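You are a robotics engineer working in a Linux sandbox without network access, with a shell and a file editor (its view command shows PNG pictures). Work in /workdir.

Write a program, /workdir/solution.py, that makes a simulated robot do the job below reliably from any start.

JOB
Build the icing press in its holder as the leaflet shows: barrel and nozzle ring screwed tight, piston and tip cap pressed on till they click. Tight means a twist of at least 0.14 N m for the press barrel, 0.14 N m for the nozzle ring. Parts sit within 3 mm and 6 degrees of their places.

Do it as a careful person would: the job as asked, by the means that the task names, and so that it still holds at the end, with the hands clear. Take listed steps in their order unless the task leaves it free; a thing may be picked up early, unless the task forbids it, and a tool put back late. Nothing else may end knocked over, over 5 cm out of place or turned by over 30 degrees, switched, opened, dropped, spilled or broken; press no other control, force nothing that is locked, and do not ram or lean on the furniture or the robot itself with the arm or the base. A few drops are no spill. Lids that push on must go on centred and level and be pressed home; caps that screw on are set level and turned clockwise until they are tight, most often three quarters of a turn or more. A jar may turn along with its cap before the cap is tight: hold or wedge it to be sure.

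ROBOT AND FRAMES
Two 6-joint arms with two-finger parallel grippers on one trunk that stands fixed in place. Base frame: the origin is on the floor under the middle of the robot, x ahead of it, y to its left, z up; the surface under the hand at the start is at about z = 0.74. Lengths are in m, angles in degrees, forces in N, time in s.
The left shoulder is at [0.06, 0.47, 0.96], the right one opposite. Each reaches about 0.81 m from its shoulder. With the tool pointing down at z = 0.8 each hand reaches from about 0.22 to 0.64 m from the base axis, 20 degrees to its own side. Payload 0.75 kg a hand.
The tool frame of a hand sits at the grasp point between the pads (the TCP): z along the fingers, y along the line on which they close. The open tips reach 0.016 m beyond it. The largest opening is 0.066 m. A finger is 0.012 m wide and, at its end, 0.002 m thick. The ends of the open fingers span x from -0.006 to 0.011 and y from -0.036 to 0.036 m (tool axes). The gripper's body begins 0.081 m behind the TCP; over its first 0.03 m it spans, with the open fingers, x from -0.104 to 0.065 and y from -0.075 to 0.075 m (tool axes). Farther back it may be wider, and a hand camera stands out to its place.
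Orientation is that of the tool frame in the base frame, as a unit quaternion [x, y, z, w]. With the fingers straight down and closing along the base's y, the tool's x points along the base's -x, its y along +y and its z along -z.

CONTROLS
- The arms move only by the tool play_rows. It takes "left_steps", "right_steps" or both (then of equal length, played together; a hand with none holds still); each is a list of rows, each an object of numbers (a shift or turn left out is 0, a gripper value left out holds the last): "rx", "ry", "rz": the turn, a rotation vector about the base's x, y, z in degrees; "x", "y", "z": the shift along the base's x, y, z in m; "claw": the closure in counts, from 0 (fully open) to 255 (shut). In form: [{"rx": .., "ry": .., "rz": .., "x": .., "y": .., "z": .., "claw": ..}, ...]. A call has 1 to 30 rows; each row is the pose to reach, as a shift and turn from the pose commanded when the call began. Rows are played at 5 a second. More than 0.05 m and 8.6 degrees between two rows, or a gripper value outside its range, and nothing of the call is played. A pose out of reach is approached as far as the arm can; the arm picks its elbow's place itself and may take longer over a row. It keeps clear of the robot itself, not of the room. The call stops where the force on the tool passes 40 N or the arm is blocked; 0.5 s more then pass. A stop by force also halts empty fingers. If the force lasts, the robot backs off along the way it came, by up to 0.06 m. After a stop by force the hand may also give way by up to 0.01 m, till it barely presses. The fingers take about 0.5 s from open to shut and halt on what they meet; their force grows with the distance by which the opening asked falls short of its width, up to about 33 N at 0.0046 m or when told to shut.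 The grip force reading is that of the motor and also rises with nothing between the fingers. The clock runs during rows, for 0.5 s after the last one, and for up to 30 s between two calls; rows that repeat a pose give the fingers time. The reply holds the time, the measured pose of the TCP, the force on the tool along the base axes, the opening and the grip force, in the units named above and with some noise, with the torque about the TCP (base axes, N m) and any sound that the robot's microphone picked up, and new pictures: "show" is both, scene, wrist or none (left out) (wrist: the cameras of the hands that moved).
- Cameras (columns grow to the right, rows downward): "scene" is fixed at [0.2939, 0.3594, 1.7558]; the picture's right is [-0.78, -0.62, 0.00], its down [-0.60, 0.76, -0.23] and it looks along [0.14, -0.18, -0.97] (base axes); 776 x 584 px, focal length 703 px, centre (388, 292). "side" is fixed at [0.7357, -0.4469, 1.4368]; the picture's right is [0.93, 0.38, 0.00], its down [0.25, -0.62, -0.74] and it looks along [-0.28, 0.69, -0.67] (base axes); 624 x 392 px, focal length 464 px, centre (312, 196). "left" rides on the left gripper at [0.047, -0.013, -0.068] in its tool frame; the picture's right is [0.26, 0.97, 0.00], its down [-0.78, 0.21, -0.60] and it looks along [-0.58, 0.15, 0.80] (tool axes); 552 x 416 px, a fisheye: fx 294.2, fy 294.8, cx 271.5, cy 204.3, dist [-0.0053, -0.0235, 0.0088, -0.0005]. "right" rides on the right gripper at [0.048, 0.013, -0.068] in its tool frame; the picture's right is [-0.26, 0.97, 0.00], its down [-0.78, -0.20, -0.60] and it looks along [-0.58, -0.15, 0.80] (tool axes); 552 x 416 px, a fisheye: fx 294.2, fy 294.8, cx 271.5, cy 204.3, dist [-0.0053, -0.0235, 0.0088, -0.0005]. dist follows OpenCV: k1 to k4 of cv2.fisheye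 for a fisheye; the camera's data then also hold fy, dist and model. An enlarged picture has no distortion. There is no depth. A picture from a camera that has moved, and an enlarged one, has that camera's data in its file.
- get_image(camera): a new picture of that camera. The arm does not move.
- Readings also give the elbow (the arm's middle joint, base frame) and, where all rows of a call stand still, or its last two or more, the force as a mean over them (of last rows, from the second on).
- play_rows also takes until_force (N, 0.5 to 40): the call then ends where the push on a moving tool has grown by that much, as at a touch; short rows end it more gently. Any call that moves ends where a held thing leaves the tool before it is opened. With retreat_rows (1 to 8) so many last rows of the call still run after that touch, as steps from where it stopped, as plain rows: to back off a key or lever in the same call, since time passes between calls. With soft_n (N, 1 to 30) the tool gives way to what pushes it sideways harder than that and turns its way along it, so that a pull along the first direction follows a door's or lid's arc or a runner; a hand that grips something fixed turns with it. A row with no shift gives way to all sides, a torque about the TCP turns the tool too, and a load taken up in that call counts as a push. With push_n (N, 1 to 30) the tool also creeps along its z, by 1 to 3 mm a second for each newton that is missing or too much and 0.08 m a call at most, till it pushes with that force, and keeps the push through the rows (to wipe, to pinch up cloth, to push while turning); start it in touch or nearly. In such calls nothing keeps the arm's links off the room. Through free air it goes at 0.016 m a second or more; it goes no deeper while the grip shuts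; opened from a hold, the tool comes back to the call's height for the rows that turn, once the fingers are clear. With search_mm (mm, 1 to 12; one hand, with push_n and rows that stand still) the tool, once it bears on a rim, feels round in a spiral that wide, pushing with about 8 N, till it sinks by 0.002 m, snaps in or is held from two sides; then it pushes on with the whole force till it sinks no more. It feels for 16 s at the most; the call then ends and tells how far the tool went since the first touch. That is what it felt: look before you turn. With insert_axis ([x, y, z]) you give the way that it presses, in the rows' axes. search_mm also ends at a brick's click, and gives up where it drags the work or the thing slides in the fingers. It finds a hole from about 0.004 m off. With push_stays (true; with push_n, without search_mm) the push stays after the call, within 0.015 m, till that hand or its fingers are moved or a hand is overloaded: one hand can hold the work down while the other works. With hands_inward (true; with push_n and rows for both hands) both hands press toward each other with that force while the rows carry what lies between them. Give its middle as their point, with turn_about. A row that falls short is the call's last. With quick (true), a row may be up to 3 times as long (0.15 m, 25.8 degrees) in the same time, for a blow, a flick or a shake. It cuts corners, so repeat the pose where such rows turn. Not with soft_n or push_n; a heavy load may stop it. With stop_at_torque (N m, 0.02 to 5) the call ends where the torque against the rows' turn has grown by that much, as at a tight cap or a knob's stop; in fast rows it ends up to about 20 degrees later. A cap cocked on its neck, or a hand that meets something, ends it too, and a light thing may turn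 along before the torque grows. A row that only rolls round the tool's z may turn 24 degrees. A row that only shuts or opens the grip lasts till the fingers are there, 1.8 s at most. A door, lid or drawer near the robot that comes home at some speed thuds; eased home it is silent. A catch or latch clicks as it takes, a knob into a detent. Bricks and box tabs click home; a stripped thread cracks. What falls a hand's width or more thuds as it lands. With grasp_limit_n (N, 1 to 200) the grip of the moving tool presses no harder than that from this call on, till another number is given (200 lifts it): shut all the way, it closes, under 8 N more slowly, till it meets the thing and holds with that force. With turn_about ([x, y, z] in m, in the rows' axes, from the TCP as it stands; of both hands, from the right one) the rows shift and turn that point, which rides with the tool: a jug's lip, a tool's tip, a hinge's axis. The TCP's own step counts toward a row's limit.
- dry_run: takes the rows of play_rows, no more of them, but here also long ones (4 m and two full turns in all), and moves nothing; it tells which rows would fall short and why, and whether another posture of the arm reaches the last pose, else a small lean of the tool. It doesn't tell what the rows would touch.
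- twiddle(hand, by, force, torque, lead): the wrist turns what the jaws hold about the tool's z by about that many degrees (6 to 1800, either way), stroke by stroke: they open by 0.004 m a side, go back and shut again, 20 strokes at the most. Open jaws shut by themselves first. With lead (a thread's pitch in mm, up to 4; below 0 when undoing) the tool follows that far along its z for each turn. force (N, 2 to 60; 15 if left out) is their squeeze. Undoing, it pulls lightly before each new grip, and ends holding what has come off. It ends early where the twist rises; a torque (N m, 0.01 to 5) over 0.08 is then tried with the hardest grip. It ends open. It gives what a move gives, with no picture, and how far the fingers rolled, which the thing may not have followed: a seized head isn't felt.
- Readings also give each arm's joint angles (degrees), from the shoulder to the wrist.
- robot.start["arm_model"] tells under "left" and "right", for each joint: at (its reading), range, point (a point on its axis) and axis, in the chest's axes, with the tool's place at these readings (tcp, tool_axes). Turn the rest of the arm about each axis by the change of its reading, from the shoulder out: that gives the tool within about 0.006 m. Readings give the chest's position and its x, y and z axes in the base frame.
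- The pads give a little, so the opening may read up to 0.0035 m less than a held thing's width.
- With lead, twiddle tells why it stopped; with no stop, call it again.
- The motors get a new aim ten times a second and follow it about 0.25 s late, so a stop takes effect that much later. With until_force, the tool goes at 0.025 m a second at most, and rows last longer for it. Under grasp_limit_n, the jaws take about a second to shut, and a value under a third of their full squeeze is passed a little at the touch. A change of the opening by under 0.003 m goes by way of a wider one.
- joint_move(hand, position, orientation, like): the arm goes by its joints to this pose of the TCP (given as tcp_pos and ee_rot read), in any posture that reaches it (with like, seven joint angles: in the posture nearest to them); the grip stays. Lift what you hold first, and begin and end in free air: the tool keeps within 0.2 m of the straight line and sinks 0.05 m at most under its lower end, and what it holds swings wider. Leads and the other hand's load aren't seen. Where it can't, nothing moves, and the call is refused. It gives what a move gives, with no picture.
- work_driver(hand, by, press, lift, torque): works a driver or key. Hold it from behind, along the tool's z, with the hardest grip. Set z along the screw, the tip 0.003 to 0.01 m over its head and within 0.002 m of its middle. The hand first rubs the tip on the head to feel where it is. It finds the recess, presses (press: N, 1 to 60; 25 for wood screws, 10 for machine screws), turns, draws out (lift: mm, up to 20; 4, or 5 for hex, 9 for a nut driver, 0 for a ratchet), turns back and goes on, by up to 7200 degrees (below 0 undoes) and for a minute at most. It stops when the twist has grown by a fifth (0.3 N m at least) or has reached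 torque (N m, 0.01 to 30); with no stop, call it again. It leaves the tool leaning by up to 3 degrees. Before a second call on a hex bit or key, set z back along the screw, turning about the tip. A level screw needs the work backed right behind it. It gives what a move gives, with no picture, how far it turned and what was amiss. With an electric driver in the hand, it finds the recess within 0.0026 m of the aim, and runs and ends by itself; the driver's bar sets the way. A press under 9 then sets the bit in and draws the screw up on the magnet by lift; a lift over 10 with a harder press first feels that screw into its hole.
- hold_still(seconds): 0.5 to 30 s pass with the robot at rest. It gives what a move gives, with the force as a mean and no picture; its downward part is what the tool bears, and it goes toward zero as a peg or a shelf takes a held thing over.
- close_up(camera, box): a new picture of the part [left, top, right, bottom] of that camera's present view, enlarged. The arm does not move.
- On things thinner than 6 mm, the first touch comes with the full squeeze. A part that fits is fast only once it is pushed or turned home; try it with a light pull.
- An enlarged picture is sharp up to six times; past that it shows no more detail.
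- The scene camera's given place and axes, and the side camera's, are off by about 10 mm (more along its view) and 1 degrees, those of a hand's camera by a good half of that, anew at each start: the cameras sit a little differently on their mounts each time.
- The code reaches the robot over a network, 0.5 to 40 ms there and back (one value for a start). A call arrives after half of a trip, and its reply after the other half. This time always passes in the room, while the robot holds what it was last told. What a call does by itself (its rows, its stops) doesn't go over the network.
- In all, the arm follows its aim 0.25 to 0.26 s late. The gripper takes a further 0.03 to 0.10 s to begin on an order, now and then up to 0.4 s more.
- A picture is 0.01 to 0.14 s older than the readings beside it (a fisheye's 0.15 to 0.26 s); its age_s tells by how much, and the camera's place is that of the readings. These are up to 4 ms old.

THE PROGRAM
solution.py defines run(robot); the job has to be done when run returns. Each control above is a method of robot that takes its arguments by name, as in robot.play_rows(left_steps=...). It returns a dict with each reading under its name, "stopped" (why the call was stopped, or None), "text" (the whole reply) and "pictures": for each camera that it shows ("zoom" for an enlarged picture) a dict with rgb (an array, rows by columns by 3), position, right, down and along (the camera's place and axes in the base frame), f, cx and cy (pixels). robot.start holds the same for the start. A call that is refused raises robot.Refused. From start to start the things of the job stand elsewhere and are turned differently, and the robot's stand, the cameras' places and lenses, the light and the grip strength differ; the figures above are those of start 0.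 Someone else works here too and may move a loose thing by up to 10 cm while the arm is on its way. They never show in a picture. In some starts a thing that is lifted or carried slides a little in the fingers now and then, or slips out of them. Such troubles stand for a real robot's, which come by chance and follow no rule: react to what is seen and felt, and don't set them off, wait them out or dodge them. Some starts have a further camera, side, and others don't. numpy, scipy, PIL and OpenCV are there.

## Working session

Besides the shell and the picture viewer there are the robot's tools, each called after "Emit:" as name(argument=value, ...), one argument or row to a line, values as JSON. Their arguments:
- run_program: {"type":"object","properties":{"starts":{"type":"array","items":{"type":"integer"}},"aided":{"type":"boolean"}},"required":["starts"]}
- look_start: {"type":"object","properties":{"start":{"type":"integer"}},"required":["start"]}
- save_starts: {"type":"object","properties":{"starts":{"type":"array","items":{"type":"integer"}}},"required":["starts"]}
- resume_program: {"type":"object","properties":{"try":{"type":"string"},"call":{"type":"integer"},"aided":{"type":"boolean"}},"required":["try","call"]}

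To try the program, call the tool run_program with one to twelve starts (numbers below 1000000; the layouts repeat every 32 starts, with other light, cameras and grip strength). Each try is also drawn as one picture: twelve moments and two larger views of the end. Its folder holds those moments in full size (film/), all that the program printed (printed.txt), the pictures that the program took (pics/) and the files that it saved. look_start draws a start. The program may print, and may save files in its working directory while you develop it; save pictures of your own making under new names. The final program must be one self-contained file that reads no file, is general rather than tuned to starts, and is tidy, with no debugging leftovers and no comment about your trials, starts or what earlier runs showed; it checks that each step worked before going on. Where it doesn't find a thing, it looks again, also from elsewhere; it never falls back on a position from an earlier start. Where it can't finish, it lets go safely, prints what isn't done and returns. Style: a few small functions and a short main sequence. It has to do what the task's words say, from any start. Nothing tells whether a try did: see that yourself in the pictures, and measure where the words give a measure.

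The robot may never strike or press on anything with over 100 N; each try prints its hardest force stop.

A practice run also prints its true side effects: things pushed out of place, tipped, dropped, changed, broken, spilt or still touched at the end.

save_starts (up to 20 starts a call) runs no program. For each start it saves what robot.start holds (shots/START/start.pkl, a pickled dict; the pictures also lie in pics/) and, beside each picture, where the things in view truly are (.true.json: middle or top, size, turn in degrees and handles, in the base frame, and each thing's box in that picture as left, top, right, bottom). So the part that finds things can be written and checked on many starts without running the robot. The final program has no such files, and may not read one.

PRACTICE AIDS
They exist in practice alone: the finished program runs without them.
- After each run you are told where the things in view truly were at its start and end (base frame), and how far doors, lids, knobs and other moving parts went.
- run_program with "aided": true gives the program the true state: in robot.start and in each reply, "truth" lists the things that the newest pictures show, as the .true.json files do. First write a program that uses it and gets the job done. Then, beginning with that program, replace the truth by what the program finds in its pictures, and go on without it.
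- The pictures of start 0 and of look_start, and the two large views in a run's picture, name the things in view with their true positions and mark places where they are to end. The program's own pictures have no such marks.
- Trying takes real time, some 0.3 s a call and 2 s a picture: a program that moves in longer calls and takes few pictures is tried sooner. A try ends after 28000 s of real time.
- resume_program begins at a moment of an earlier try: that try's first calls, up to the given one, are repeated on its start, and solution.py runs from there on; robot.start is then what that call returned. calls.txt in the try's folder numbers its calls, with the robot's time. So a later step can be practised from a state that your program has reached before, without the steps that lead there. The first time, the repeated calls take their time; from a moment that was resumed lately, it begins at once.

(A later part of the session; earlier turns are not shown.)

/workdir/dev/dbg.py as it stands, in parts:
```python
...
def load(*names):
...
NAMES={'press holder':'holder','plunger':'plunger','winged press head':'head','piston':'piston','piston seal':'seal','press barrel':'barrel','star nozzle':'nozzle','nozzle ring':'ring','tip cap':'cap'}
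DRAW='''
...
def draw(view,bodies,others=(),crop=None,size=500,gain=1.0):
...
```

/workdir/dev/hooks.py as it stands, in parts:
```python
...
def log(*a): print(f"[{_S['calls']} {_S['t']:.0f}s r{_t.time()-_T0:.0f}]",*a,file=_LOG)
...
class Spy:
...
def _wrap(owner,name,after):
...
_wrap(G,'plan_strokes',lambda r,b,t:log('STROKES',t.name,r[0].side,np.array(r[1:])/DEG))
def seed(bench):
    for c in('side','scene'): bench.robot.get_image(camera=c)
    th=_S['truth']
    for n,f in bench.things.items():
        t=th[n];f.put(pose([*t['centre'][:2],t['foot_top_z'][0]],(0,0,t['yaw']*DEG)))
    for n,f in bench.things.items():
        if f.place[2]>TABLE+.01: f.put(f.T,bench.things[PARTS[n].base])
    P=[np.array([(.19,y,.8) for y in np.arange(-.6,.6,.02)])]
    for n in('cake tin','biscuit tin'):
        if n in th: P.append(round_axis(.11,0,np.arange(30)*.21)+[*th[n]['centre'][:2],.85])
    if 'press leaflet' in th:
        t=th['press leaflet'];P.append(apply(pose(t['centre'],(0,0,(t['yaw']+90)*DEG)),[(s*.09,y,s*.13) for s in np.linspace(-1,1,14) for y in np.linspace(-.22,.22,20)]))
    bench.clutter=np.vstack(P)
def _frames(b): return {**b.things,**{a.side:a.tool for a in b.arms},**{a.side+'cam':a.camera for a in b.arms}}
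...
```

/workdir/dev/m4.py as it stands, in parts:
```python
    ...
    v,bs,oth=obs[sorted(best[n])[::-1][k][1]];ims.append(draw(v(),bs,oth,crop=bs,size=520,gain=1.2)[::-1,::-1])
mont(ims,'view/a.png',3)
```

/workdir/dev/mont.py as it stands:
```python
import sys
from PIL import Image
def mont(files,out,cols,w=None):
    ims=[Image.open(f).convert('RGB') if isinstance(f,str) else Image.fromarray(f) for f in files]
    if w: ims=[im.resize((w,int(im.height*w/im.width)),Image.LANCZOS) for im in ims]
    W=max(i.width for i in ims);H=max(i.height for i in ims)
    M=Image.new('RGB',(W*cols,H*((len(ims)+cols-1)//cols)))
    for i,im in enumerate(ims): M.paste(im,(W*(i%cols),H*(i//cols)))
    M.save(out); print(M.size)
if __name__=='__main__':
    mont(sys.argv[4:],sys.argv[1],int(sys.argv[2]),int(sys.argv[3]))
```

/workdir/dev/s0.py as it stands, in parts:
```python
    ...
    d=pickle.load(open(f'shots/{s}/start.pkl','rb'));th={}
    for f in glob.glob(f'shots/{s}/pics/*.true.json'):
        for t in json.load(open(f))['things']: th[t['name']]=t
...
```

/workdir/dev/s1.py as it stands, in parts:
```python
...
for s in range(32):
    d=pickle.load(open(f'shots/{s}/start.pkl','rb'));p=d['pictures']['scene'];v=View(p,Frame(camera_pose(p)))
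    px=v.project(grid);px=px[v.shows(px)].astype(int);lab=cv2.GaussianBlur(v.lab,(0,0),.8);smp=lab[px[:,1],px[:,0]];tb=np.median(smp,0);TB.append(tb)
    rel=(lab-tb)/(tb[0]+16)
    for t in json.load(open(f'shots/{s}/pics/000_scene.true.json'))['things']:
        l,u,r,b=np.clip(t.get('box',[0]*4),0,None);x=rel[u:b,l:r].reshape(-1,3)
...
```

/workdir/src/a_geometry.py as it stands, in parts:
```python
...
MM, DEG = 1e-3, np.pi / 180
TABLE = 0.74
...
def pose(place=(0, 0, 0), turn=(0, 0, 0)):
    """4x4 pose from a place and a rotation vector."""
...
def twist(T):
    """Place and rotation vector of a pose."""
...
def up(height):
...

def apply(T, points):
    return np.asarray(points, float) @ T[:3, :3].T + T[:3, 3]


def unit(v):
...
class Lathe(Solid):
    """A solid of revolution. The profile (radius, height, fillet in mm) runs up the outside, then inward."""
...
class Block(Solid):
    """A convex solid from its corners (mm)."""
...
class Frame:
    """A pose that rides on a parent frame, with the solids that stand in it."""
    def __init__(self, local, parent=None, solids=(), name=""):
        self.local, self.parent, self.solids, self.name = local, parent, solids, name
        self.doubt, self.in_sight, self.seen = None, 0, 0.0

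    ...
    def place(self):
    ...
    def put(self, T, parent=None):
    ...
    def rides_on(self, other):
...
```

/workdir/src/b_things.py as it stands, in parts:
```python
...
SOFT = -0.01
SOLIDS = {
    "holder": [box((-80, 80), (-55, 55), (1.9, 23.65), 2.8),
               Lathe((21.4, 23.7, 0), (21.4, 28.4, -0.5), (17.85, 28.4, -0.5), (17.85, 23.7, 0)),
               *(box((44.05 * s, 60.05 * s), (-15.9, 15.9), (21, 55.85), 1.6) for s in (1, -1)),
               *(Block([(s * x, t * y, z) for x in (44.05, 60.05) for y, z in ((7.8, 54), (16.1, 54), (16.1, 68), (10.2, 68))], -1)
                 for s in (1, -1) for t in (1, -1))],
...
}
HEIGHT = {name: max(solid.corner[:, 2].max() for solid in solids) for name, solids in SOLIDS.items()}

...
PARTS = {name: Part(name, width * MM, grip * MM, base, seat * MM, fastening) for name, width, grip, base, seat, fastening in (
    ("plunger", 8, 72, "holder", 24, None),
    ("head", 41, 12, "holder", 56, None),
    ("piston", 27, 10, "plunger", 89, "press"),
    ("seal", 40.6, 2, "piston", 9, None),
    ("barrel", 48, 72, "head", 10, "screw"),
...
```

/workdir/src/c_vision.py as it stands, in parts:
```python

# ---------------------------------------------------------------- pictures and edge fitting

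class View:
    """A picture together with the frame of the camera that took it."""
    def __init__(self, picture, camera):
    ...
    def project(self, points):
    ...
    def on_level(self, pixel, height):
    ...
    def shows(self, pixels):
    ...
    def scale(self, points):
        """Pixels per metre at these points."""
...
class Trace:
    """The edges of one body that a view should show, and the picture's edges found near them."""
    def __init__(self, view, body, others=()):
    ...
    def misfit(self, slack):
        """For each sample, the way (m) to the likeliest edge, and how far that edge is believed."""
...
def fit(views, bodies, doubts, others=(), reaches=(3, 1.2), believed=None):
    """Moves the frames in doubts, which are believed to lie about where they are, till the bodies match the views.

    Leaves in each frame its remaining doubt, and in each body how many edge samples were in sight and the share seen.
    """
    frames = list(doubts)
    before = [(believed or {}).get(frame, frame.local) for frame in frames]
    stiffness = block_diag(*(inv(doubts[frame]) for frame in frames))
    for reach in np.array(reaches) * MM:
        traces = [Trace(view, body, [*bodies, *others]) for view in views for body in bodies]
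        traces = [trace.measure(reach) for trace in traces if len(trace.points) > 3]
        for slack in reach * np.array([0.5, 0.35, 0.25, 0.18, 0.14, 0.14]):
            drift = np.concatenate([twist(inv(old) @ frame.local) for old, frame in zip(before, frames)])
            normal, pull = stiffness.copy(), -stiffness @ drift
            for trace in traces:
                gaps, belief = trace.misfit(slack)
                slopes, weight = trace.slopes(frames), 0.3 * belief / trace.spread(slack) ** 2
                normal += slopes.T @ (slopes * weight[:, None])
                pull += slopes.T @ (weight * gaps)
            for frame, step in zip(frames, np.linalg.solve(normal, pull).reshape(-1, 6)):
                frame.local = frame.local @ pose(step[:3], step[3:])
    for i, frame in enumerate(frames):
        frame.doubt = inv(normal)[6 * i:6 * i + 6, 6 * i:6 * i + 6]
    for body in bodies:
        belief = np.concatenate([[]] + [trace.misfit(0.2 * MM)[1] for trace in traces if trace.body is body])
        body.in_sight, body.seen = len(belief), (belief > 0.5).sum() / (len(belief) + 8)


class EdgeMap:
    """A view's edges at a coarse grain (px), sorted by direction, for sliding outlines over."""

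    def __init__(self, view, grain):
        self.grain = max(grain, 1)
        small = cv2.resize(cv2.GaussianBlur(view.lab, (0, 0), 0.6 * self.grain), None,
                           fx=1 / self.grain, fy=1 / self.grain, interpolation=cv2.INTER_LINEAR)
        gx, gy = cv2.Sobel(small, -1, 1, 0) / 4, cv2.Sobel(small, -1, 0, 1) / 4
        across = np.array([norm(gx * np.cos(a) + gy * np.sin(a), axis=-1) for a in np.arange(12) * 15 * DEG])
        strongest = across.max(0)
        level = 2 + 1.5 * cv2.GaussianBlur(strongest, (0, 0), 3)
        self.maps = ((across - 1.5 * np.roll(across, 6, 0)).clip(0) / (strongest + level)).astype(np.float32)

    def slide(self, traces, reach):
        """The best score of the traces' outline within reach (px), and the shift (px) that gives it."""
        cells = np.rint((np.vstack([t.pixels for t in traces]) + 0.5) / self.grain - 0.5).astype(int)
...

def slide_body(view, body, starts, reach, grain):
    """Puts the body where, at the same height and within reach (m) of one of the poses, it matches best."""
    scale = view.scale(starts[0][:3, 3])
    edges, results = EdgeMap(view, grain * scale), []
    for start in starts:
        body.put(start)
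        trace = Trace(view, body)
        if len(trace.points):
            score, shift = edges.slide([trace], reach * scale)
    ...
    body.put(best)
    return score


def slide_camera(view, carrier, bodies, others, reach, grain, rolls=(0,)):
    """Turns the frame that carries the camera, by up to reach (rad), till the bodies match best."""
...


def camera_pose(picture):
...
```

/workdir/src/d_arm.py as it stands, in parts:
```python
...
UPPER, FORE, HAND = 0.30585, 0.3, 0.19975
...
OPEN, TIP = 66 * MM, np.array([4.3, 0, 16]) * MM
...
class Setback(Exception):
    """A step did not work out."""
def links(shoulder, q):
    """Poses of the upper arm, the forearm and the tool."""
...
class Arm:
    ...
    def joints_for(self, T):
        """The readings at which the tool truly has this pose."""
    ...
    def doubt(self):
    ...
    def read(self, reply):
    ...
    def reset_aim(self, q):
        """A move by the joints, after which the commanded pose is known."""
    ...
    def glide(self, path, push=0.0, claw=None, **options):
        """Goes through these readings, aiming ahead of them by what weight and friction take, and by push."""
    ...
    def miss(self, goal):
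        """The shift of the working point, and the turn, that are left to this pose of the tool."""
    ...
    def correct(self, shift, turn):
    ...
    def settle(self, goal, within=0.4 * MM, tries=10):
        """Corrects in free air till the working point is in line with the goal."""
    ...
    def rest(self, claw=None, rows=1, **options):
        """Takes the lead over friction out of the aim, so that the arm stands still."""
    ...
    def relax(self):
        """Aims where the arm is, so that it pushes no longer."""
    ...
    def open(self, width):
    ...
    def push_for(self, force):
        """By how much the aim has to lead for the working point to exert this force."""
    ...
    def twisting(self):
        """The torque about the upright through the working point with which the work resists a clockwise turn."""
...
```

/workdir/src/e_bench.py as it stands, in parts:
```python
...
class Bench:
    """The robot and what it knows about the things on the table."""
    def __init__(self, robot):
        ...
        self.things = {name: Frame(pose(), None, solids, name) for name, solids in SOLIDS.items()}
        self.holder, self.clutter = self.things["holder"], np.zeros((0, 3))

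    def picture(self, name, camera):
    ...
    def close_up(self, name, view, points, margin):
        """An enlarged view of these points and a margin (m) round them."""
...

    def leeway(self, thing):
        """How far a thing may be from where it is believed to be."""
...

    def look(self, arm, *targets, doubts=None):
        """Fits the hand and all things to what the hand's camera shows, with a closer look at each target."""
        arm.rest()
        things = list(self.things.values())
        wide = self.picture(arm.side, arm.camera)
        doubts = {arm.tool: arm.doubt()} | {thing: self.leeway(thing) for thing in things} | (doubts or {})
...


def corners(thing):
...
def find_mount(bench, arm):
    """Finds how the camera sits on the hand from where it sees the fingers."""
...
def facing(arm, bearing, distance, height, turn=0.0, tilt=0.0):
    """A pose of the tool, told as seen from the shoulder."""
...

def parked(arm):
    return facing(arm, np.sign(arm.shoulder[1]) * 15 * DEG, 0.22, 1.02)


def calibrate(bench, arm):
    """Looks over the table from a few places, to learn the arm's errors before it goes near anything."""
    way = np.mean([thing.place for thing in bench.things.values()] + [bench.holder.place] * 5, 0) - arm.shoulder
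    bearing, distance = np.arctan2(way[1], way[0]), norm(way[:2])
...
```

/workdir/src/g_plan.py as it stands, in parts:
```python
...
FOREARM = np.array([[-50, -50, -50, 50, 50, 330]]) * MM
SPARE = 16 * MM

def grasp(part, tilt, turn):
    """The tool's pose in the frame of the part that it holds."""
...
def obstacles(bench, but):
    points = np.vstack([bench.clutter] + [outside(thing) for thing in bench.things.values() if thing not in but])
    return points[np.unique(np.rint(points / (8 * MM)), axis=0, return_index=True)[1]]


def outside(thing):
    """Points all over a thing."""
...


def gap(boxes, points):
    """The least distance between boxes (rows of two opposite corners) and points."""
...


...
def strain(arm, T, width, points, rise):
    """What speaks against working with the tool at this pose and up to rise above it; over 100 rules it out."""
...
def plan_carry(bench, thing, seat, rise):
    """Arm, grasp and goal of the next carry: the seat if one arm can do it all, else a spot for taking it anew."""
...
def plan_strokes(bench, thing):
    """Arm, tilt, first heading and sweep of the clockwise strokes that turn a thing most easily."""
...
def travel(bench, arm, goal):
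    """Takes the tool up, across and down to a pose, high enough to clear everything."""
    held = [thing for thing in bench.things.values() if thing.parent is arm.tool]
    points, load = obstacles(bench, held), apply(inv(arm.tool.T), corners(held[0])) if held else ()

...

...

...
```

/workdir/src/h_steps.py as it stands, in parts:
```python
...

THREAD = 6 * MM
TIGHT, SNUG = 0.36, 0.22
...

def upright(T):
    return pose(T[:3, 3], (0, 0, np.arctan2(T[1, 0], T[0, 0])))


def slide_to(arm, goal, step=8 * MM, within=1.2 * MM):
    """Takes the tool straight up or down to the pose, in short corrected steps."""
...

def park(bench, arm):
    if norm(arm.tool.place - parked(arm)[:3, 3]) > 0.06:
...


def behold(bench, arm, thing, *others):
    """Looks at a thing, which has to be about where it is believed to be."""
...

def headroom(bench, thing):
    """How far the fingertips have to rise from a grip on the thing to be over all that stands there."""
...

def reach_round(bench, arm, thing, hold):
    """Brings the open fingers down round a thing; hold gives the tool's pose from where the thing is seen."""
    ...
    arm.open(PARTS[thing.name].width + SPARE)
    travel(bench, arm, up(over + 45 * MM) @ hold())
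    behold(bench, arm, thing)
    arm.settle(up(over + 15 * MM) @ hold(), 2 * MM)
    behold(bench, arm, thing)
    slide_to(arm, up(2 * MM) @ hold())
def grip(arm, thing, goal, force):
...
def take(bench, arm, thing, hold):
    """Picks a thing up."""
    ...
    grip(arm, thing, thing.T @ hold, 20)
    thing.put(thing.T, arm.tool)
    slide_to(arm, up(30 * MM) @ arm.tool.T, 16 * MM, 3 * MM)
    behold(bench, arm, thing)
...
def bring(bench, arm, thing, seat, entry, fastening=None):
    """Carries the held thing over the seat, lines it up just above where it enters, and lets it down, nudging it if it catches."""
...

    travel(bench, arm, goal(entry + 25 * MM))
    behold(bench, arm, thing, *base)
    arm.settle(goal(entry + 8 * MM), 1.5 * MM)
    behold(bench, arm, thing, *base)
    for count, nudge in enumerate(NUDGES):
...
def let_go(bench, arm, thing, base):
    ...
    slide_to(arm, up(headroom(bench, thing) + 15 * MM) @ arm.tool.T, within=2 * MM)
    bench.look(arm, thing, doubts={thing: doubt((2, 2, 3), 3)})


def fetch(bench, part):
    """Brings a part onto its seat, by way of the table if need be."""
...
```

```bash
cd /workdir && python - <<'E'
s=open('src/c_vision.py').read()
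s=s.replace("[trace.misfit(0.2 * MM)[1] for trace","[trace.misfit(reach / 6)[1] for trace")
s=s.replace('''    def __init__(self, view, grain):
        self.grain = max(grain, 1)''','''    def __init__(self, view, grain, mask=None):
        self.grain = max(grain, 1)''')
s=s.replace('''(strongest + level)).astype(np.float32)
''','''(strongest + level)).astype(np.float32)
        if mask is not None:
            self.maps *= cv2.resize(mask, small.shape[1::-1])
''')
a=s.index('def slide_body(');b=s.index('def slide_camera(')
s=s[:a]+'''def slide_body(view, body, starts, reach, grain, mask=None, others=()):
    """Score and pose of the body's best match at the same height and within reach (m) of each pose, best first."""
    edges, results = EdgeMap(view, grain * np.median([view.scale(start[:3, 3]) for start in starts]), mask), []
    for start in starts:
        trace = Trace(view, Frame(start, None, body.solids), others)
        if len(trace.points):
            middle = apply(start, trace.points.mean(0))
            score, shift = edges.slide([trace], reach * view.scale(middle))
            results.append((score, pose(view.on_level(view.project(middle) + shift, middle[2]) - middle) @ start))
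    return sorted(results, key=lambda result: -result[0])


'''+s[b:]
open('src/c_vision.py','w').write(s)
s=open('src/b_things.py').read()
s=s.replace('''HEIGHT = {''','''CLUTTER = {
    "leaflet": [Block([(x, y, z) for y in (-210, 210) for x, z in ((-96, 4), (-90, 0), (90, 265), (96, 261))], SOFT)],
    "biscuit tin": [Lathe((0, 0, 0), (98, 0, 0), (98, 71, SOFT), (101, 71, 0), (101, 87, 0), (0, 87, 0))],
    "cake tin": [Lathe((0, 0, 0), (101, 0, 0), (104, 75, 0), (99, 75, 0), (98, 3, 0), (0, 3, 0))],
}
HEIGHT = {''')
open('src/b_things.py','w').write(s)
E
cat > src/f_survey.py <<'E'


# ---------------------------------------------------------------- finding things

# In the order of searching: tint, fineness of the outline (mm), the turns to try (degrees), and the stretch of x to search.
SOUGHT = {"leaflet": ("white", 8, range(-40, 41, 4), (0.6, 1.0)), "biscuit tin": ("white", 6, [0], (0.3, 0.9)),
          "cake tin": ("dark", 5, [0], (0.3, 0.9)), "holder": ("any", 3.5, range(0, 180, 6), None),
          "head": ("white", 3, range(0, 180, 8), None), "barrel": ("teal", 2, [0], None), "plunger": ("teal", 2, [0], None),
          "ring": ("white", 1.5, [0], None), "piston": ("white", 1.5, [0], None), "seal": ("red", 1.5, [0], None),
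          "cap": ("yellow", 1.5, [0], None), "nozzle": ("any", 1.5, [0], None)}


def table_grid(step, xs=(0.2, 0.8), ys=(-0.45, 0.68)):
    return np.array([(x, y, TABLE) for x in np.arange(xs[0] + step / 2, xs[1], step) for y in np.arange(ys[0] + step / 2, ys[1], step)])


def tints(view):
    """Where the picture has each of the things' colours, judged against the table's grey."""
    pixels, lab = view.project(table_grid(0.02, (0.28, 0.66), (-0.25, 0.55))), cv2.GaussianBlur(view.lab, (0, 0), 0.8)
    columns, rows = pixels[view.shows(pixels)].astype(int).T
    grey = np.median(lab[rows, columns], 0)
    light, red, yellow = np.moveaxis((lab - grey) / (grey[0] + 16), -1, 0)
    masks = {"white": (light > 0.45) & (yellow < 0.4), "dark": light < 0, "teal": red < -0.15, "red": red > 0.35,
             "yellow": yellow > 0.7, "any": light > -1}
    return {tint: cv2.dilate(mask.astype(np.uint8), np.ones((7, 7))) for tint, mask in masks.items()}


def blot(mask, view, points, margin):
    """Clears from the mask what these points cover, and a margin (m) round it."""
    hull = cv2.convexHull(view.project(points).clip(-3000, 3000).astype(np.int32))
    cv2.fillConvexPoly(mask, hull, 0)
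    cv2.polylines(mask, [hull], True, 0, 1 + int(2 * margin * view.scale(points).mean()))


def candidates(view, thing, mask):
    """The poses on the table at which a thing's outline matches the masked picture best."""
    _, grain, turns, xs = SOUGHT[thing.name]
    step = np.clip(3 * grain * MM * (view.camera.place[2] - TABLE) / np.ptp(corners(thing)[:, 2]), 0.03, 0.15)
    places = table_grid(step, xs, (-0.6, 0.85)) if xs else table_grid(step)
    starts = [pose(place, (0, 0, turn * DEG)) for place in places for turn in turns]
    found = []
    for score, T in slide_body(view, thing, starts, 0.7 * step, grain * MM, mask):
        if len(found) < 4 and score > 0.08 and all(norm(T[:3, 3] - other[:3, 3]) > 0.02 for _, other in found):
            found.append((score, T))
    return found
E
cat > dev/s2.py <<'E'
from dbg import *
exec(load('a','b','c','d','e','f'));exec(DRAW)
NAMES['press leaflet']='leaflet'
class R: pass
ims=[]
for s in map(int,sys.argv[1:]):
    t0=time.time();d=pickle.load(open(f'shots/{s}/start.pkl','rb'));p=d['pictures']['scene'];v=View(p,Frame(camera_pose(p)));R.start=d;b=Bench(R)
    th={NAMES.get(t['name'],t['name']):t for f in glob.glob(f'shots/{s}/pics/*.true.json') for t in json.load(open(f))['things']}
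    vis={NAMES.get(t['name'],t['name']) for t in json.load(open(f'shots/{s}/pics/000_scene.true.json'))['things'] if 'box' in t}
    M=tints(v);free=np.ones_like(M['any']);o=[];B=[]
    for a in b.arms:
        u,f,T=links(a.shoulder,a.q);w=apply(f,(0,0,FORE))
        for pts in ((a.shoulder-[0,0,.2],a.shoulder),(a.shoulder,f[:3,3]),(f[:3,3],w),(w,T[:3,3])): blot(free,v,np.array(pts),.04)
    for n in SOUGHT:
        t=Frame(pose(),None,(SOLIDS|CLUTTER)[n],n);c=candidates(v,t,M[SOUGHT[n][0]]*free)
        k=[i for i,(_,T) in enumerate(c) if n not in th or norm(T[:2,3]-th[n]['centre'][:2])<.05]
        if k and (n in vis or n in CLUTTER): t.put(c[k[0]][1]);blot(free,v,corners(t),6*MM);B.append(t)
        if n in vis or n in CLUTTER: o.append(f"{n[:3]}{'' if k[:1]==[0] else '!'+str(k[:1])} "+'/'.join(f'{x[0]*100:.0f}' for x in c[:2]))
    print(s,f'{time.time()-t0:.0f}s',*o);ims.append(draw(v,B,size=520)[:392])
mont(ims[:6],'view/a.png',3)
E
python dev/s2.py 1 5 12 17 22 27 0 2 3 4 6 7 8 9 10 11
```

```text
1 10s lea 43/24 bis 38/15 cak 25/15 hol 25/13 hea 28/10 bar 24 plu 20 rin 19 sea 40 cap 41 noz 19/19
5 10s lea 33/23 bis 35/22 cak![1] 23/19 hol 12/11 hea 36/18 bar 20 plu 15 rin 42/23 pis 33 sea 39 cap 39 noz![2] 18/17
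12 10s lea 32/24 bis 12/10 cak 19/19 hol 18/16 hea 22/12 bar 27/9 plu 22 pis 31/9 sea 13 cap 40 noz 16/15
17 9s lea 29/26 bis 34/14 cak 22/21 hol![2] 16/14 hea 25/20 bar 28/11 plu 27 rin 43/21 pis 36 sea 41 cap 41 noz![] 23/14
22 10s lea 26/23 bis 34/16 cak 20/18 hol 28/14 hea 32/15 bar![] 10 plu 27 rin 38/19 pis 24 sea 41 cap 43/8 noz 18/18
27 11s lea 35/31 bis 11/10 cak 24/19 hol 25/15 hea 21/19 bar 21 plu 19 rin 41/20 pis 29/9 sea 39 cap 44 noz 31/16
0 8s lea 30/23 bis 28/12 cak![2] 17/16 hol 17/14 hea![1] 13/13 bar 28/11 plu 25 rin 31 pis![]  sea![]  cap 41 noz![1] 18/17
2 11s lea 27/26 bis 34/15 cak 22/21 hol![1] 20/19 hea 31/14 bar 23/8 plu 19 rin 33/20 pis 26/11 sea 40 cap 38/10 noz![1] 23/21
3 8s lea 32/23 bis 31/18 cak![] 12/12 hol 13/13 hea 29/14 bar 26/8 plu![] 19 rin![] 29 pis![] 17 sea 22 cap 38 noz![] 25/18
4 9s lea 25/21 bis 34/12 cak 29/16 hol 23/18 hea 22/19 bar 16/9 plu 22 rin 44/17 pis 21/15 sea 39 cap 41 noz 34/22
6 9s lea 34/24 bis 24/13 cak 21/20 hol 16/11 hea 20/16 bar 24/8 plu 17 rin 42/21 pis 32 sea 38 cap 39 noz![2] 21/16
7 9s lea 36/25 bis 28/19 cak 23/17 hol 25/15 hea 18/17 bar![] 9 plu 26/8 rin 39 sea 39 cap 41 noz 24/20
8 7s lea 25/24 bis![]  cak 26/17 hol 32/16 hea 28/17 bar 22 plu 26 rin 43/12 pis 13/9 sea 40 cap 43 noz 26/22
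9 8s lea 29/25 bis 34/11 cak 24/17 hol 22/17 hea 17 bar 16/8 plu 16 rin![] 16 pis 23/8 sea 14 cap 9 noz![] 21/18
10 7s lea 45/24 bis 26/22 cak 28/17 hol 23/13 hea 30/17 bar![] 9 plu 26 rin 40 pis![]  cap 39 noz![1] 18/17
11 6s lea 37/34 bis 16/14 cak 26/20 hol 24/24 hea 26/18 bar 25/13 plu 25/9 rin 42/20 pis 26/11 sea 41 cap 37/9 noz![1] 24/24
(1560, 784)
```

View /workdir/view/a.png

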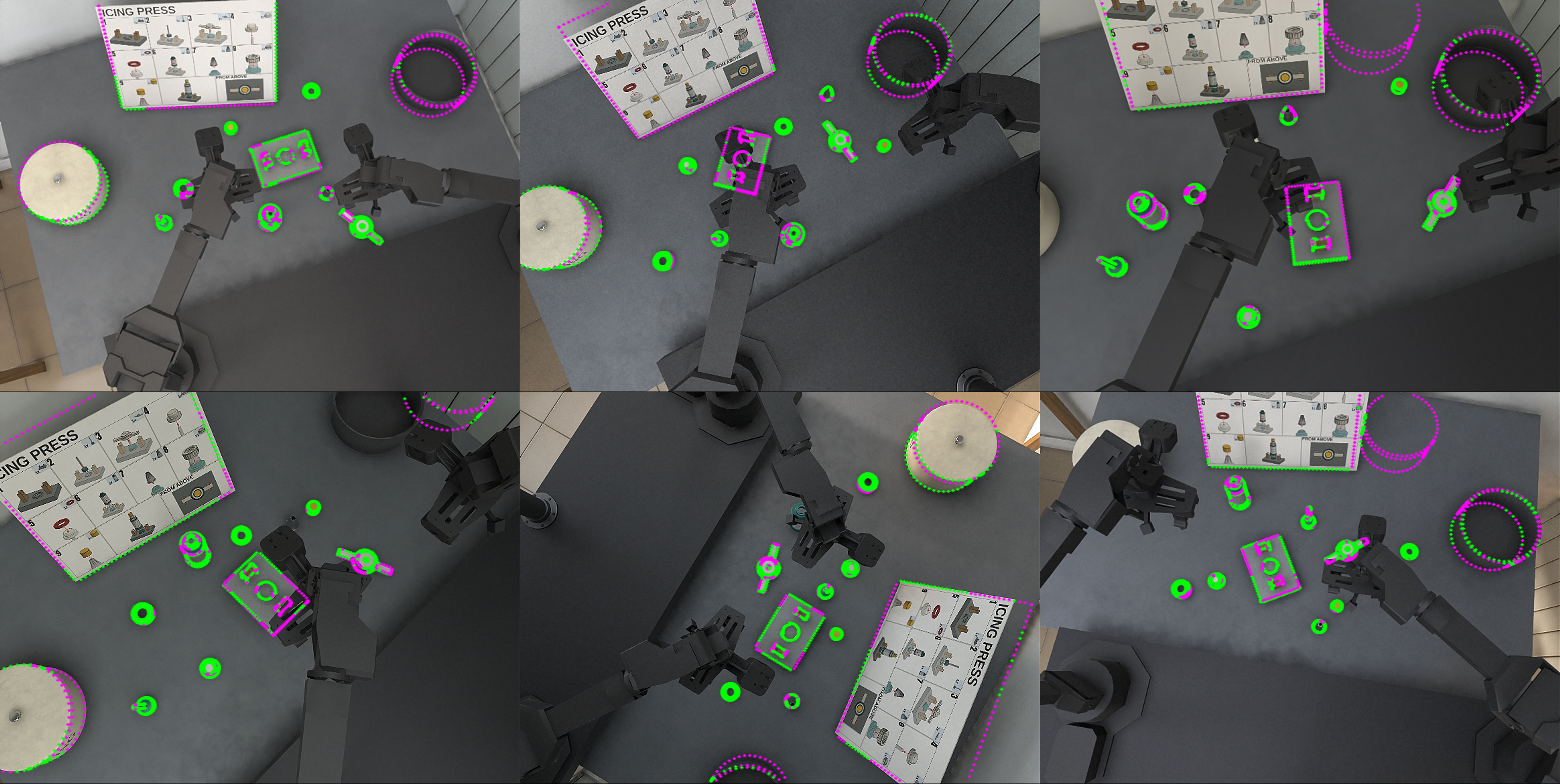

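```bash
cd /workdir && python - <<'E'
import json,glob
S=set()
for f in glob.glob('shots/*/pics/*.true.json'):
    for t in json.load(open(f))['things']:
        if t['name'] in('press leaflet','cake tin','biscuit tin'): S.add((t['name'][:7],tuple(t['size']),*t['centre'][:2],t['yaw']))
for s in sorted(S): print(*s)
E
```

```text
biscuit (0.196, 0.196, 0.085) 0.58 0.71 -90.0
cake ti (0.21, 0.207, 0.075) 0.57 -0.51 -90.0
cake ti (0.21, 0.207, 0.075) 0.57 -0.41 -90.0
cake ti (0.21, 0.207, 0.075) 0.57 -0.36 -90.0
cake ti (0.21, 0.207, 0.075) 0.57 -0.31 -90.0
press l (0.42, 0.193, 0.265) 0.733 0.127 -89.0
press l (0.42, 0.193, 0.265) 0.758 0.108 -85.0
press l (0.42, 0.193, 0.265) 0.769 0.068 -95.0
press l (0.42, 0.193, 0.265) 0.781 0.134 -95.0
```

```bash
cd /workdir && cat > dev/s3.py <<'E'
from dbg import *
exec(load('a','b','c','d','e','f'));exec(DRAW)
for s in (1,5,17,22,2,4,9,28,10,15):
    d=pickle.load(open(f'shots/{s}/start.pkl','rb'));p=d['pictures']['scene'];v=View(p,Frame(camera_pose(p)));M=tints(v);o=[]
    for top,H in ((90,265),(60,265),(45,265),(30,265),(10,265)):
        t=Frame(pose(),None,[Block([(x, y, z) for y in (-210, 210) for x, z in ((-96, 3), (-92, 0), (top, H), (top+4, H-3))], SOFT)],'leaflet');sc,T=candidates(v,t,M['white'])[0];t.put(T)
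        fit([v],[t],{t:doubt((20,20,15),(1,1,4))},(),(25,15,10));o.append(f'{sc:.2f}/{t.seen:.2f} z{(t.place[2]-TABLE)/MM:.0f} x{t.place[0]:.3f}')
    print(s,*o,sep='  ')
E
python dev/s3.py
```

```text
1  0.42/0.91 z16 x0.771  0.48/0.92 z-3 x0.779  0.48/0.94 z-0 x0.776  0.38/0.86 z-16 x0.784  0.35/0.88 z-18 x0.782
5  0.33/0.81 z23 x0.809  0.37/0.93 z11 x0.815  0.35/0.89 z8 x0.815  0.37/0.87 z0 x0.818  0.35/0.93 z-3 x0.818
17  0.30/0.78 z26 x0.774  0.37/0.93 z13 x0.779  0.37/0.93 z14 x0.776  0.37/0.89 z-3 x0.786  0.36/0.94 z-3 x0.783
22  0.26/0.75 z9 x0.754  0.32/0.94 z-8 x0.758  0.30/0.94 z-8 x0.757  0.32/0.86 z-21 x0.760  0.28/0.58 z-1 x0.822
2  0.28/0.66 z-9 x0.737  0.41/0.94 z0 x0.761  0.35/0.89 z-2 x0.764  0.38/0.82 z-1 x0.764  0.34/0.93 z-16 x0.763
4  0.24/0.56 z-10 x0.778  0.32/0.94 z11 x0.809  0.31/0.94 z13 x0.809  0.33/0.93 z-5 x0.808  0.26/0.76 z-1 x0.810
9  0.29/0.67 z6 x0.764  0.39/0.94 z16 x0.787  0.39/0.94 z18 x0.785  0.36/0.93 z1 x0.792  0.34/0.69 z-8 x0.796
28  0.29/0.66 z-16 x0.749  0.39/0.94 z-9 x0.773  0.38/0.94 z-6 x0.770  0.33/0.94 z-26 x0.779  0.28/0.90 z-17 x0.778
10  0.44/0.91 z14 x0.747  0.46/0.91 z5 x0.751  0.46/0.91 z0 x0.754  0.43/0.91 z-5 x0.756  0.46/0.91 z-12 x0.760
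15  0.28/0.65 z12 x0.780  0.39/0.94 z-5 x0.786  0.44/0.94 z-2 x0.783  0.36/0.76 z-5 x0.789  0.33/0.91 z-19 x0.788
```

```bash
cd /workdir && python - <<'E'
s=open('src/b_things.py').read()
s=s.replace("((-96, 4), (-90, 0), (90, 265), (96, 261))","((-96, 3), (-92, 0), (55, 265), (59, 262))")
s=s.replace("for name, solids in SOLIDS.items()}","for name, solids in (SOLIDS | CLUTTER).items()}")
open('src/b_things.py','w').write(s)

s=open('src/a_geometry.py').read()
s=s.replace("self.doubt, self.in_sight, self.seen = None, 0, 0.0","self.doubt, self.in_sight, self.seen, self.home = None, 0, 0.0, None")
open('src/a_geometry.py','w').write(s)

s=open('src/e_bench.py').read()
s=s.replace('''        self.holder, self.clutter = self.things["holder"], np.zeros((0, 3))
''','''        self.clutter = [Frame(pose(), None, solids, name) for name, solids in CLUTTER.items()]
        self.holder = self.things["holder"]
        self.cameras = {name: Frame(camera_pose(robot.start["pictures"][name]))
                        for name in ("scene", "side") if name in robot.start["pictures"]}

    def known(self):
        return [thing for thing in self.things.values() if thing.home is not None]

    def held(self, arm):
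        return [thing for thing in self.things.values() if thing.parent is arm.tool]
''')
s=s.replace("        things = list(self.things.values())\n","        things = self.known()\n")
s=s.replace('''    def leeway(self''','''    def overview(self, name):
        """A picture from a fixed camera, whose pose is first brought in line with the things already known."""
        view = self.picture(name, self.cameras[name])
        if len(self.known()) > 3:
            slide_camera(view, view.camera, self.known(), (), 3 * DEG, 3 * MM, np.arange(-2, 3) * DEG)
            fit([view], self.known(), {view.camera: doubt(15, 1.5)}, (), (10, 6, 4))
        return view

    def leeway(self''')
s=s.replace('''def parked(arm):
    return facing(arm, np.sign(arm.shoulder[1]) * 15 * DEG, 0.22, 1.02)''','''def parked(arm, outward=15 * DEG):
    return facing(arm, np.sign(arm.shoulder[1]) * outward, 0.22, 1.02)''')
s=s[:s.index('\n\ndef calibrate')]
open('src/e_bench.py','w').write(s)

s=open('src/g_plan.py').read()
s=s.replace('''    points = np.vstack([bench.clutter] + [outside(thing) for thing in bench.things.values() if thing not in but])
''','''    points = np.vstack([BASE_PLATE] + [shrunk(thing, 2, (1, 0.75, 0.5)) for thing in bench.known() if thing not in but]
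                       + [shrunk(thing, 1, np.linspace(0.05, 1, 9)) for thing in bench.clutter if thing.home is not None])
''')
a=s.index('def outside(');b=s.index('def gap(')
s=s[:a]+'''def shrunk(thing, axis, shares):
    """Points all over a thing: its edges, scaled along one axis by each share."""
    points = np.vstack([solid.corner[::2] for solid in thing.solids])
    return apply(thing.T, np.vstack([points * np.where(np.arange(3) == axis, share, 1) for share in shares]))


'''+s[b:]
s=s.replace("SPARE = 16 * MM","BASE_PLATE = np.array([(0.19, y, 0.8) for y in np.arange(-0.6, 0.6, 0.02)])\nSPARE = 16 * MM")
s=s.replace("    held = [thing for thing in bench.things.values() if thing.parent is arm.tool]\n","    held = bench.held(arm)\n")
s+='''

def park(bench, arm, outward=15 * DEG):
    if norm(arm.tool.place - parked(arm, outward)[:3, 3]) > 0.06:
        travel(bench, arm, parked(arm, outward))


def stand_off(bench, arm, T, target):
    """This pose of the tool, drawn back and lifted over the parts if the camera would look past the target from there."""
    def aside(T):
        return unit(apply(inv(T @ arm.camera.local), target))[1] < -np.sin(27 * DEG)

    if aside(T):
        lowest = min(apply(T, point)[2] for point in [TIP] + [thing.local[:3, 3] for thing in bench.held(arm)])
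        T = up(max(TABLE + 0.125 - lowest, 0)) @ T
    back = pose(-0.01 * unit((T @ arm.camera.local)[:3, 2] * [1, 1, 0]))
    while aside(T) and strain(arm, back @ T, 0, BASE_PLATE, 0) < 100:
        T = back @ T
    return T
'''
open('src/f_plan.py','w').write(s)
import os;os.remove('src/g_plan.py')

s=open('src/f_survey.py').read();os.remove('src/f_survey.py')
s=s[:s.index('def candidates(')]+'''def candidates(view, thing, mask):
    """The poses on the table at which a thing's outline matches the masked picture best."""
    _, grain, turns, xs = SOUGHT[thing.name]
    step = np.clip(3 * grain * MM * (view.camera.place[2] - TABLE) / HEIGHT[thing.name], 0.03, 0.15)
    places = table_grid(step, xs, (-0.6, 0.85)) if xs else table_grid(step)
    starts = [pose(place, (0, 0, turn * DEG)) for place in places for turn in turns]
    found = []
    for score, T in slide_body(view, thing, starts, 0.7 * step, grain * MM, mask):
        if len(found) < 5 and score > 0.09 and all(norm((T - other)[:3, 3]) > 0.02 for other in found):
            found.append(T)
    return found


def confirm(bench, camera, view, thing, T):
    """Fits a thing to a closer picture of this place. Tells whether it is there."""
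    grain, riders = SOUGHT[thing.name][1], [other for other in bench.known() if other.rides_on(thing)]
    thing.put(T)
    closer = view if thing in bench.clutter else bench.close_up(camera, view, corners(thing), 10 * MM)
    fit([closer], [thing], {thing: doubt((4 * grain, 4 * grain, 12), (0.5, 0.5, 5))}, riders, grain * np.array([4, 2.5, 1.5]))
    thing.put(upright(pose(view.on_level(view.project(thing.place), TABLE) - thing.place) @ thing.T))
    return thing.seen > 0.6


def spot(bench, camera, view, sought):
    """Finds what it can of the sought things in a camera's view, and gives the rest."""
    masks, free, missed = tints(view), np.ones(view.size[::-1], np.uint8), []
    for arm in bench.arms:
        if arm.side == camera:
            for piece in arm.hand:
                blot(free, view, corners(piece), MM)
        else:
            _, fore, tool = links(arm.shoulder, arm.q)
            for limb in itertools.pairwise([arm.shoulder - [0, 0, 0.2], arm.shoulder, fore[:3, 3], apply(fore, (0, 0, FORE)), tool[:3, 3]]):
                blot(free, view, np.array(limb), 0.03)
    for thing in bench.known() + bench.clutter:
        if thing.home is not None and not any(thing.rides_on(other) for other in sought):
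            blot(free, view, corners(thing), 5 * MM)
    for thing in sorted(sought, key=lambda thing: list(SOUGHT).index(thing.name)):
        before = thing.T
        if any(confirm(bench, camera, view, thing, T) for T in candidates(view, thing, free * masks[SOUGHT[thing.name][0]])):
            thing.home = thing.T
            blot(free, view, np.vstack([corners(other) for other in [thing, *bench.known()] if other.rides_on(thing)]), 5 * MM)
        else:
            thing.put(before)
            missed.append(thing)
    return missed


def lookouts(bench, arm):
    """A few poses from which the hand's camera overlooks the table."""
    way = np.mean([thing.place for thing in bench.known() for _ in thing.solids], 0) - arm.shoulder
    bearing, distance = np.arctan2(way[1], way[0]), norm(way[:2])
    return [facing(arm, bearing + swing * DEG, np.clip(distance - short, 0.25, 0.5), height, turn * DEG, tilt * DEG)
            for swing, short, height, turn, tilt in ((0, 0.22, 1.02, 0, 0), (-14, 0.16, 0.98, 40, 0), (14, 0.2, 0.97, -45, 15))]


def survey(bench, needed):
    """Finds everything that stands on the table anew, looking from ever other places while a needed thing is missing.

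    An arm that has not yet looked over the table does so too, and thereby learns its errors before it goes near anything.
    """
    sought = [thing for thing in bench.things.values() if not thing.parent] + [thing for thing in bench.clutter if thing.home is None]
    for camera, outward in itertools.product(bench.cameras, (15 * DEG, -60 * DEG)):
        if set(needed) & set(sought):
            for arm in bench.arms:
                park(bench, arm, outward)
            sought = spot(bench, camera, bench.overview(camera), sought)
    for arm in bench.arms:
        park(bench, arm)
    for arm in bench.arms[::-1]:
        if bench.known() and (set(needed) & set(sought) or not arm.error.any()):
            for lookout in lookouts(bench, arm):
                arm.glide([arm.joints_for(lookout)])
                sought = spot(bench, arm.side, bench.look(arm, bench.known()[0])[0], sought)
            park(bench, arm)
    if set(needed) & set(sought):
        raise Setback("not found: " + ", ".join(thing.name for thing in needed if thing in sought))
'''
open('src/g_survey.py','w').write(s)

s=open('src/h_steps.py').read()
u='''def upright(T):
    return pose(T[:3, 3], (0, 0, np.arctan2(T[1, 0], T[0, 0])))


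'''
s=s.replace(u,'')
g=open('src/a_geometry.py').read().replace('def apply(T',u+'def apply(T');open('src/a_geometry.py','w').write(g)
a=s.index('def park(');b=s.index('def headroom(')
s=s[:a]+'''def behold(bench, arm, thing, *others, doubts=None):
    """Looks at a thing, and a little round about if it is not just where it is believed to be."""
    believed = thing.local
    wide = bench.look(arm, thing, *others, doubts=doubts)[0]
    if thing.seen < 0.55:
        first, thing.local = (thing.seen, thing.local), believed
        if thing.parent:
            fit([wide], [thing], {thing: doubt(6, 12)}, [*arm.hand, *bench.known()], (12, 9, 6, 4))
        else:
            for _, T in slide_body(wide, thing, [thing.T], 25 * MM, 1.5 * MM, None, arm.hand):
                thing.put(T)
        bench.look(arm, thing, *others, doubts=doubts)
        thing.seen, thing.local = max(first, (thing.seen, thing.local), key=lambda result: result[0])
    if thing.seen < 0.4:
        raise Setback(f"the {thing.name} is not where it should be")


'''+s[b:]
s=s.replace("travel(bench, arm, up(over + 45 * MM) @ hold())","travel(bench, arm, stand_off(bench, arm, up(over + 45 * MM) @ hold(), thing.place))")
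s=s.replace("    arm.settle(up(over + 15 * MM) @ hold(), 2 * MM)\n","    travel(bench, arm, up(over + 18 * MM) @ hold())\n    arm.settle(up(over + 15 * MM) @ hold(), 2 * MM)\n")
s=s.replace("travel(bench, arm, goal(entry + 25 * MM))","travel(bench, arm, stand_off(bench, arm, goal(entry + 25 * MM), seat.place))")
s=s.replace("    arm.settle(goal(entry + 8 * MM), 1.5 * MM)\n","    travel(bench, arm, goal(entry + 14 * MM))\n    arm.settle(goal(entry + 8 * MM), 1.5 * MM)\n")
s=s.replace("    thing.put(thing.T, arm.tool)\n    slide_to","    thing.home = thing.home if thing.parent else thing.T\n    thing.put(thing.T, arm.tool)\n    slide_to")
s=s.replace("    bench.look(arm, thing, doubts={thing: doubt((2, 2, 3), 3)})","    behold(bench, arm, thing, doubts={thing: doubt((2, 2, 3), 3)})")
a=s.index('def fetch(')
s=s[:a]+'''def sits(thing, above=0.0):
    """Whether a part was last seen centred and level on its seat, or up to so far above it."""
    part = PARTS[thing.name]
    return bool(thing.parent and thing.parent.name == part.base and norm(thing.local[:2, 3]) < 2.8 * MM
                and -2.8 * MM < thing.local[2, 3] - part.seat < 2 * MM + above and thing.local[2, 2] > np.cos(5 * DEG))


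def fetch(bench, part):
    """Brings a part onto its seat, by way of the table if need be."""
    thing, base = bench.things[part.name], bench.things[part.base]
    seat = Frame(up(part.seat), base)
    built = [other for other in bench.known() if other.parent and other is not thing]
    entry = max([5 * MM] + [other.place[2] + HEIGHT[other.name] - seat.place[2] for other in built])
    for _ in range(3):
        arm, hold, place = plan_carry(bench, thing, upright(seat.T), entry + 25 * MM)
        take(bench, arm, thing, hold)
        if place is None:
            bring(bench, arm, thing, seat, entry, part.fastening)
            return let_go(bench, arm, thing, base)
        put_down(bench, arm, thing, place)


def put_down(bench, arm, thing, place):
    bring(bench, arm, thing, Frame(place), 0)
    thing.put(up(TABLE - thing.place[2]) @ upright(thing.T))
    let_go(bench, arm, thing, None)


def stroke(arm, start, axis, sweep):
    """Turns the tool clockwise from its start round an upright axis, bearing lightly on the work. Tells whether that is tight."""
    turn, snug, tight = 0.0, 0, 0
    arm.point = apply(inv(start), (*axis[:2], apply(start, TIP)[2]))
    while turn < sweep:
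        turn = min(turn + (1.5 if tight else 5 if arm.twisting() > 0.15 else 12) * DEG, sweep)
        goal = pose(axis, (0, 0, -turn)) @ pose(-axis) @ start
        goal[2, 3] = arm.tool.place[2] - 0.3 * MM
        arm.glide([arm.joints_for(goal)], arm.push_for([0, 0, -4]))
        shift, lean = arm.miss(goal)
        arm.correct(shift * [1, 1, 0], lean * [1, 1, 0])
        snug, tight = (snug + 1) * (arm.twisting() > SNUG), (tight + 1) * (arm.twisting() > TIGHT)
        if tight > 1 or snug > 7:
            return True
    return False


def screw(bench, part):
    """Turns a part that sits on its thread, stroke by stroke, till it is down and tight."""
    thing = bench.things[part.name]
    arm, tilt, first, sweep = plan_strokes(bench, thing)

    def hold(turn=first):
        return pose(apply(thing.T, (0, 0, part.grip))) @ up(-part.grip) @ grasp(part, tilt, turn)

    reach_round(bench, arm, thing, hold)
    for _ in range(2 + int(1000 * DEG / sweep)):
        grip(arm, thing, hold(), 30)
        tight = stroke(arm, hold(), thing.place, sweep)
        arm.relax()
        arm.open(part.width + SPARE)
        thing.local[2, 3] = max(thing.local[2, 3] - PITCH * sweep / (2 * np.pi), part.seat)
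        behold(bench, arm, thing, doubts={thing: doubt((1, 1, 2), 1)})
        if tight and sits(thing, -0.8 * MM):
            return let_go(bench, arm, thing, thing.parent)
        back = (twist(hold() @ inv(arm.tool.T))[5] + 5 * DEG) % (2 * np.pi)
        for turn in np.linspace(first - back, first, 2 + int(back * (0.5 + 10 * abs(tilt))))[1:]:
            arm.settle(hold(turn), 2 * MM, 2)
    raise Setback(f"the {part.name} does not get tight")


def withdraw(bench, arm):
    """Puts back what the hand still holds, and takes it clear of the work."""
    arm.relax()
    for thing in bench.held(arm):
        try:
            behold(bench, arm, thing)
            put_down(bench, arm, thing, thing.home)
        except Setback:
            thing.put(thing.home)
    arm.open(arm.width + SPARE)
    park(bench, arm)


def mount(bench, part):
    """Does one step of the leaflet, starting it afresh after a setback."""
    thing, thread = bench.things[part.name], THREAD * (part.fastening == "screw")
    for _ in range(5):
        try:
            if not sits(thing, thread):
                fetch(bench, part)
            if thread and sits(thing, thread):
                screw(bench, part)
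            if sits(thing):
                return
        except Setback as setback:
            print(f"{setback}; trying again")
            for arm in bench.arms:
                withdraw(bench, arm)
            if thing.seen < 0.4:
                thing.put(thing.home)
            survey(bench, [thing, bench.holder])
    raise Setback(f"the {part.name} could not be fitted")


def get_ready(bench):
    for arm in bench.arms:
        arm.reset_aim(arm.joints_for(parked(arm)))
        arm.rest()
        find_mount(bench, arm)
    survey(bench, bench.things.values())


def run(robot):
    bench, to_do = Bench(robot), list(PARTS)
    try:
        get_ready(bench)
        while to_do:
            mount(bench, PARTS[to_do[0]])
            print(f"{to_do.pop(0)}: fitted")
    except (Setback, robot.Refused) as trouble:
        print(f"{trouble}; not done: {', '.join(to_do)}")
    for arm in bench.arms:
        with contextlib.suppress(Setback, robot.Refused):
            withdraw(bench, arm)
'''
s=s.replace("THREAD = 6 * MM","THREAD, PITCH = 6 * MM, 3 * MM")
open('src/h_steps.py','w').write(s)
g=open('src/a_geometry.py').read();open('src/a_geometry.py','w').write('import contextlib\n'+g)

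s=open('dev/hooks.py').read()
s=s[:s.index('def seed(')]+'''def _frames(b): return {**b.things,**{c.name:c for c in b.clutter},**b.cameras,**{a.side:a.tool for a in b.arms},**{a.side+'cam':a.camera for a in b.arms}}
def checkpoint(b,tag):
    fr=_frames(b);nm={id(f):n for n,f in fr.items()}
    st=dict(fr={n:(f.local,nm.get(id(f.parent)),f.home) for n,f in fr.items()},truth=_S['truth'],calls=_S['calls'],
            arms=[{k:v for k,v in vars(a).items() if isinstance(v,(np.ndarray,float))} for a in b.arms])
    _pk.dump(st,open(f"ck/{_S['calls']}.pkl",'wb'))
    if tag: log('CHECKPOINT',tag)
_os.makedirs('ck',exist_ok=True)
def restore(robot,path):
    st=_pk.load(open(path,'rb'));sp=Spy(robot);real=sp.start;sp.start=_pk.load(open('/workdir/shots/0/start.pkl','rb'));b=Bench(sp);fr=_frames(b)
    for n,(T,p,*h) in st['fr'].items(): fr[n].local,fr[n].parent,fr[n].home=T,fr.get(p),(h or [T])[0]
    _S['truth']=st['truth'];_S['calls']=st['calls'];r=sp.hold_still(seconds=.5)
    for a,v in zip(b.arms,st['arms']): vars(a).update(v);a.read(r);a.meant=a.q if a.meant is None else a.meant
    return b
_wrap(G,'mount',lambda r,b,p:checkpoint(b,p.name))
_wrap(Bench,'look',lambda r,b,*a,**k:checkpoint(b,None))
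_wrap(G,'confirm',lambda r,b,c,v,t,T:log('confirm',c,t.name,f'{t.seen:.2f}/{t.in_sight}',t.place[:2]/MM,(_S['truth'].get(t.name) or {}).get('centre')))
_wrap(G,'survey',lambda r,b,n:[log('calib',a.side,a.error[:6]/DEG,a.error[6:8],a.error[8:14]/MM,a.error[14:]/DEG) for a in b.arms])
_wrap(Setback,'__init__',lambda r,s,m:log('SETBACK',m))
_PL=open('plays.txt','w',buffering=1)
_wrap(Arm,'play',lambda r,a,*x,**k:print(_S['calls'],int(a.side=='right'),*np.r_[a.aim/DEG,a.q/DEG,a.force,a.torque,a.width/MM,a.reply[a.side+'_grasp_force'],a.tool.place/MM,a.twisting()].round(3),file=_PL))
import traceback as _tb
_run=run
def run(robot):
    try: _run(Spy(robot))
    except Exception: log('CRASH',_tb.format_exc(limit=-4))
    log('END')
def carry_on(robot,path,first=None):
    try:
        b=restore(robot,'/workdir/runs/'+path);names=list(PARTS)
        if first: first(b)
        for n in names[max([0]+[i for i,n in enumerate(names) if b.things[n].parent]):]:
            if not sits(b.things[n]): mount(b,PARTS[n])
        for a in b.arms: withdraw(b,a)
    except Exception: log('CRASH',_tb.format_exc(limit=-4))
    log('END')
'''
open('dev/hooks.py','w').write(s)
E
cat > dev/x4.py <<'E'
def run(robot): carry_on(robot,'021_start14/ck558.pkl')
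E
./mk dev/x4.py
```

```text
(no output)
```

Emit:
resume_program(
  try="021_start14",
  call=558,
  aided=true,
)

```text
start 14: the program ran to its end; ended at 798 s after 176 calls; force stops 0; side effects: none; picture: runs/023_start14/film.png
truly, at the start (base frame, m): press holder middle [0.375, 0.181, 0.774], turned 90.0 degrees; plunger middle [0.258, 0.291, 0.789], turned -3.0 degrees; winged press head middle [0.411, 0.024, 0.75], turned -21.0 degrees; piston seal middle [0.53, 0.297, 0.744], turned -21.0 degrees; star nozzle middle [0.554, -0.122, 0.76], turned 29.0 degrees; piston middle [0.615, 0.196, 0.75], turned 78.0 degrees; press barrel middle [0.496, 0.411, 0.793], turned 2.0 degrees; nozzle ring middle [0.417, 0.412, 0.749], turned -72.0 degrees; tip cap middle [0.495, 0.195, 0.75], turned 27.0 degrees; lid middle [0.58, 0.71, 0.828], turned -90.0 degrees; cake tin middle [0.57, -0.31, 0.777], turned -90.0 degrees; biscuit tin middle [0.58, 0.71, 0.782], turned -90.0 degrees
truly, at the end (base frame, m): press holder middle [0.375, 0.181, 0.774], turned 90.0 degrees; plunger middle [0.375, 0.18, 0.813], turned -1.0 degrees; winged press head middle [0.375, 0.179, 0.806], turned 90.0 degrees; piston seal middle [0.375, 0.18, 0.866], turned -15.0 degrees; star nozzle middle [0.243, 0.086, 0.76], turned 148.0 degrees; piston middle [0.375, 0.18, 0.863], turned -62.0 degrees; press barrel middle [0.375, 0.179, 0.859], turned -35.0 degrees; nozzle ring middle [0.417, 0.412, 0.749], turned -72.0 degrees; tip cap middle [0.495, 0.195, 0.75], turned 27.0 degrees; lid middle [0.58, 0.71, 0.828], turned -90.0 degrees; biscuit tin middle [0.58, 0.71, 0.782], turned -90.0 degrees
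the nozzle is not where it should be; trying again
the nozzle is not where it should be; trying again
no arm can bring the nozzle to its place; trying again
the nozzle is not where it should be; trying again
the nozzle is not where it should be; trying again
```

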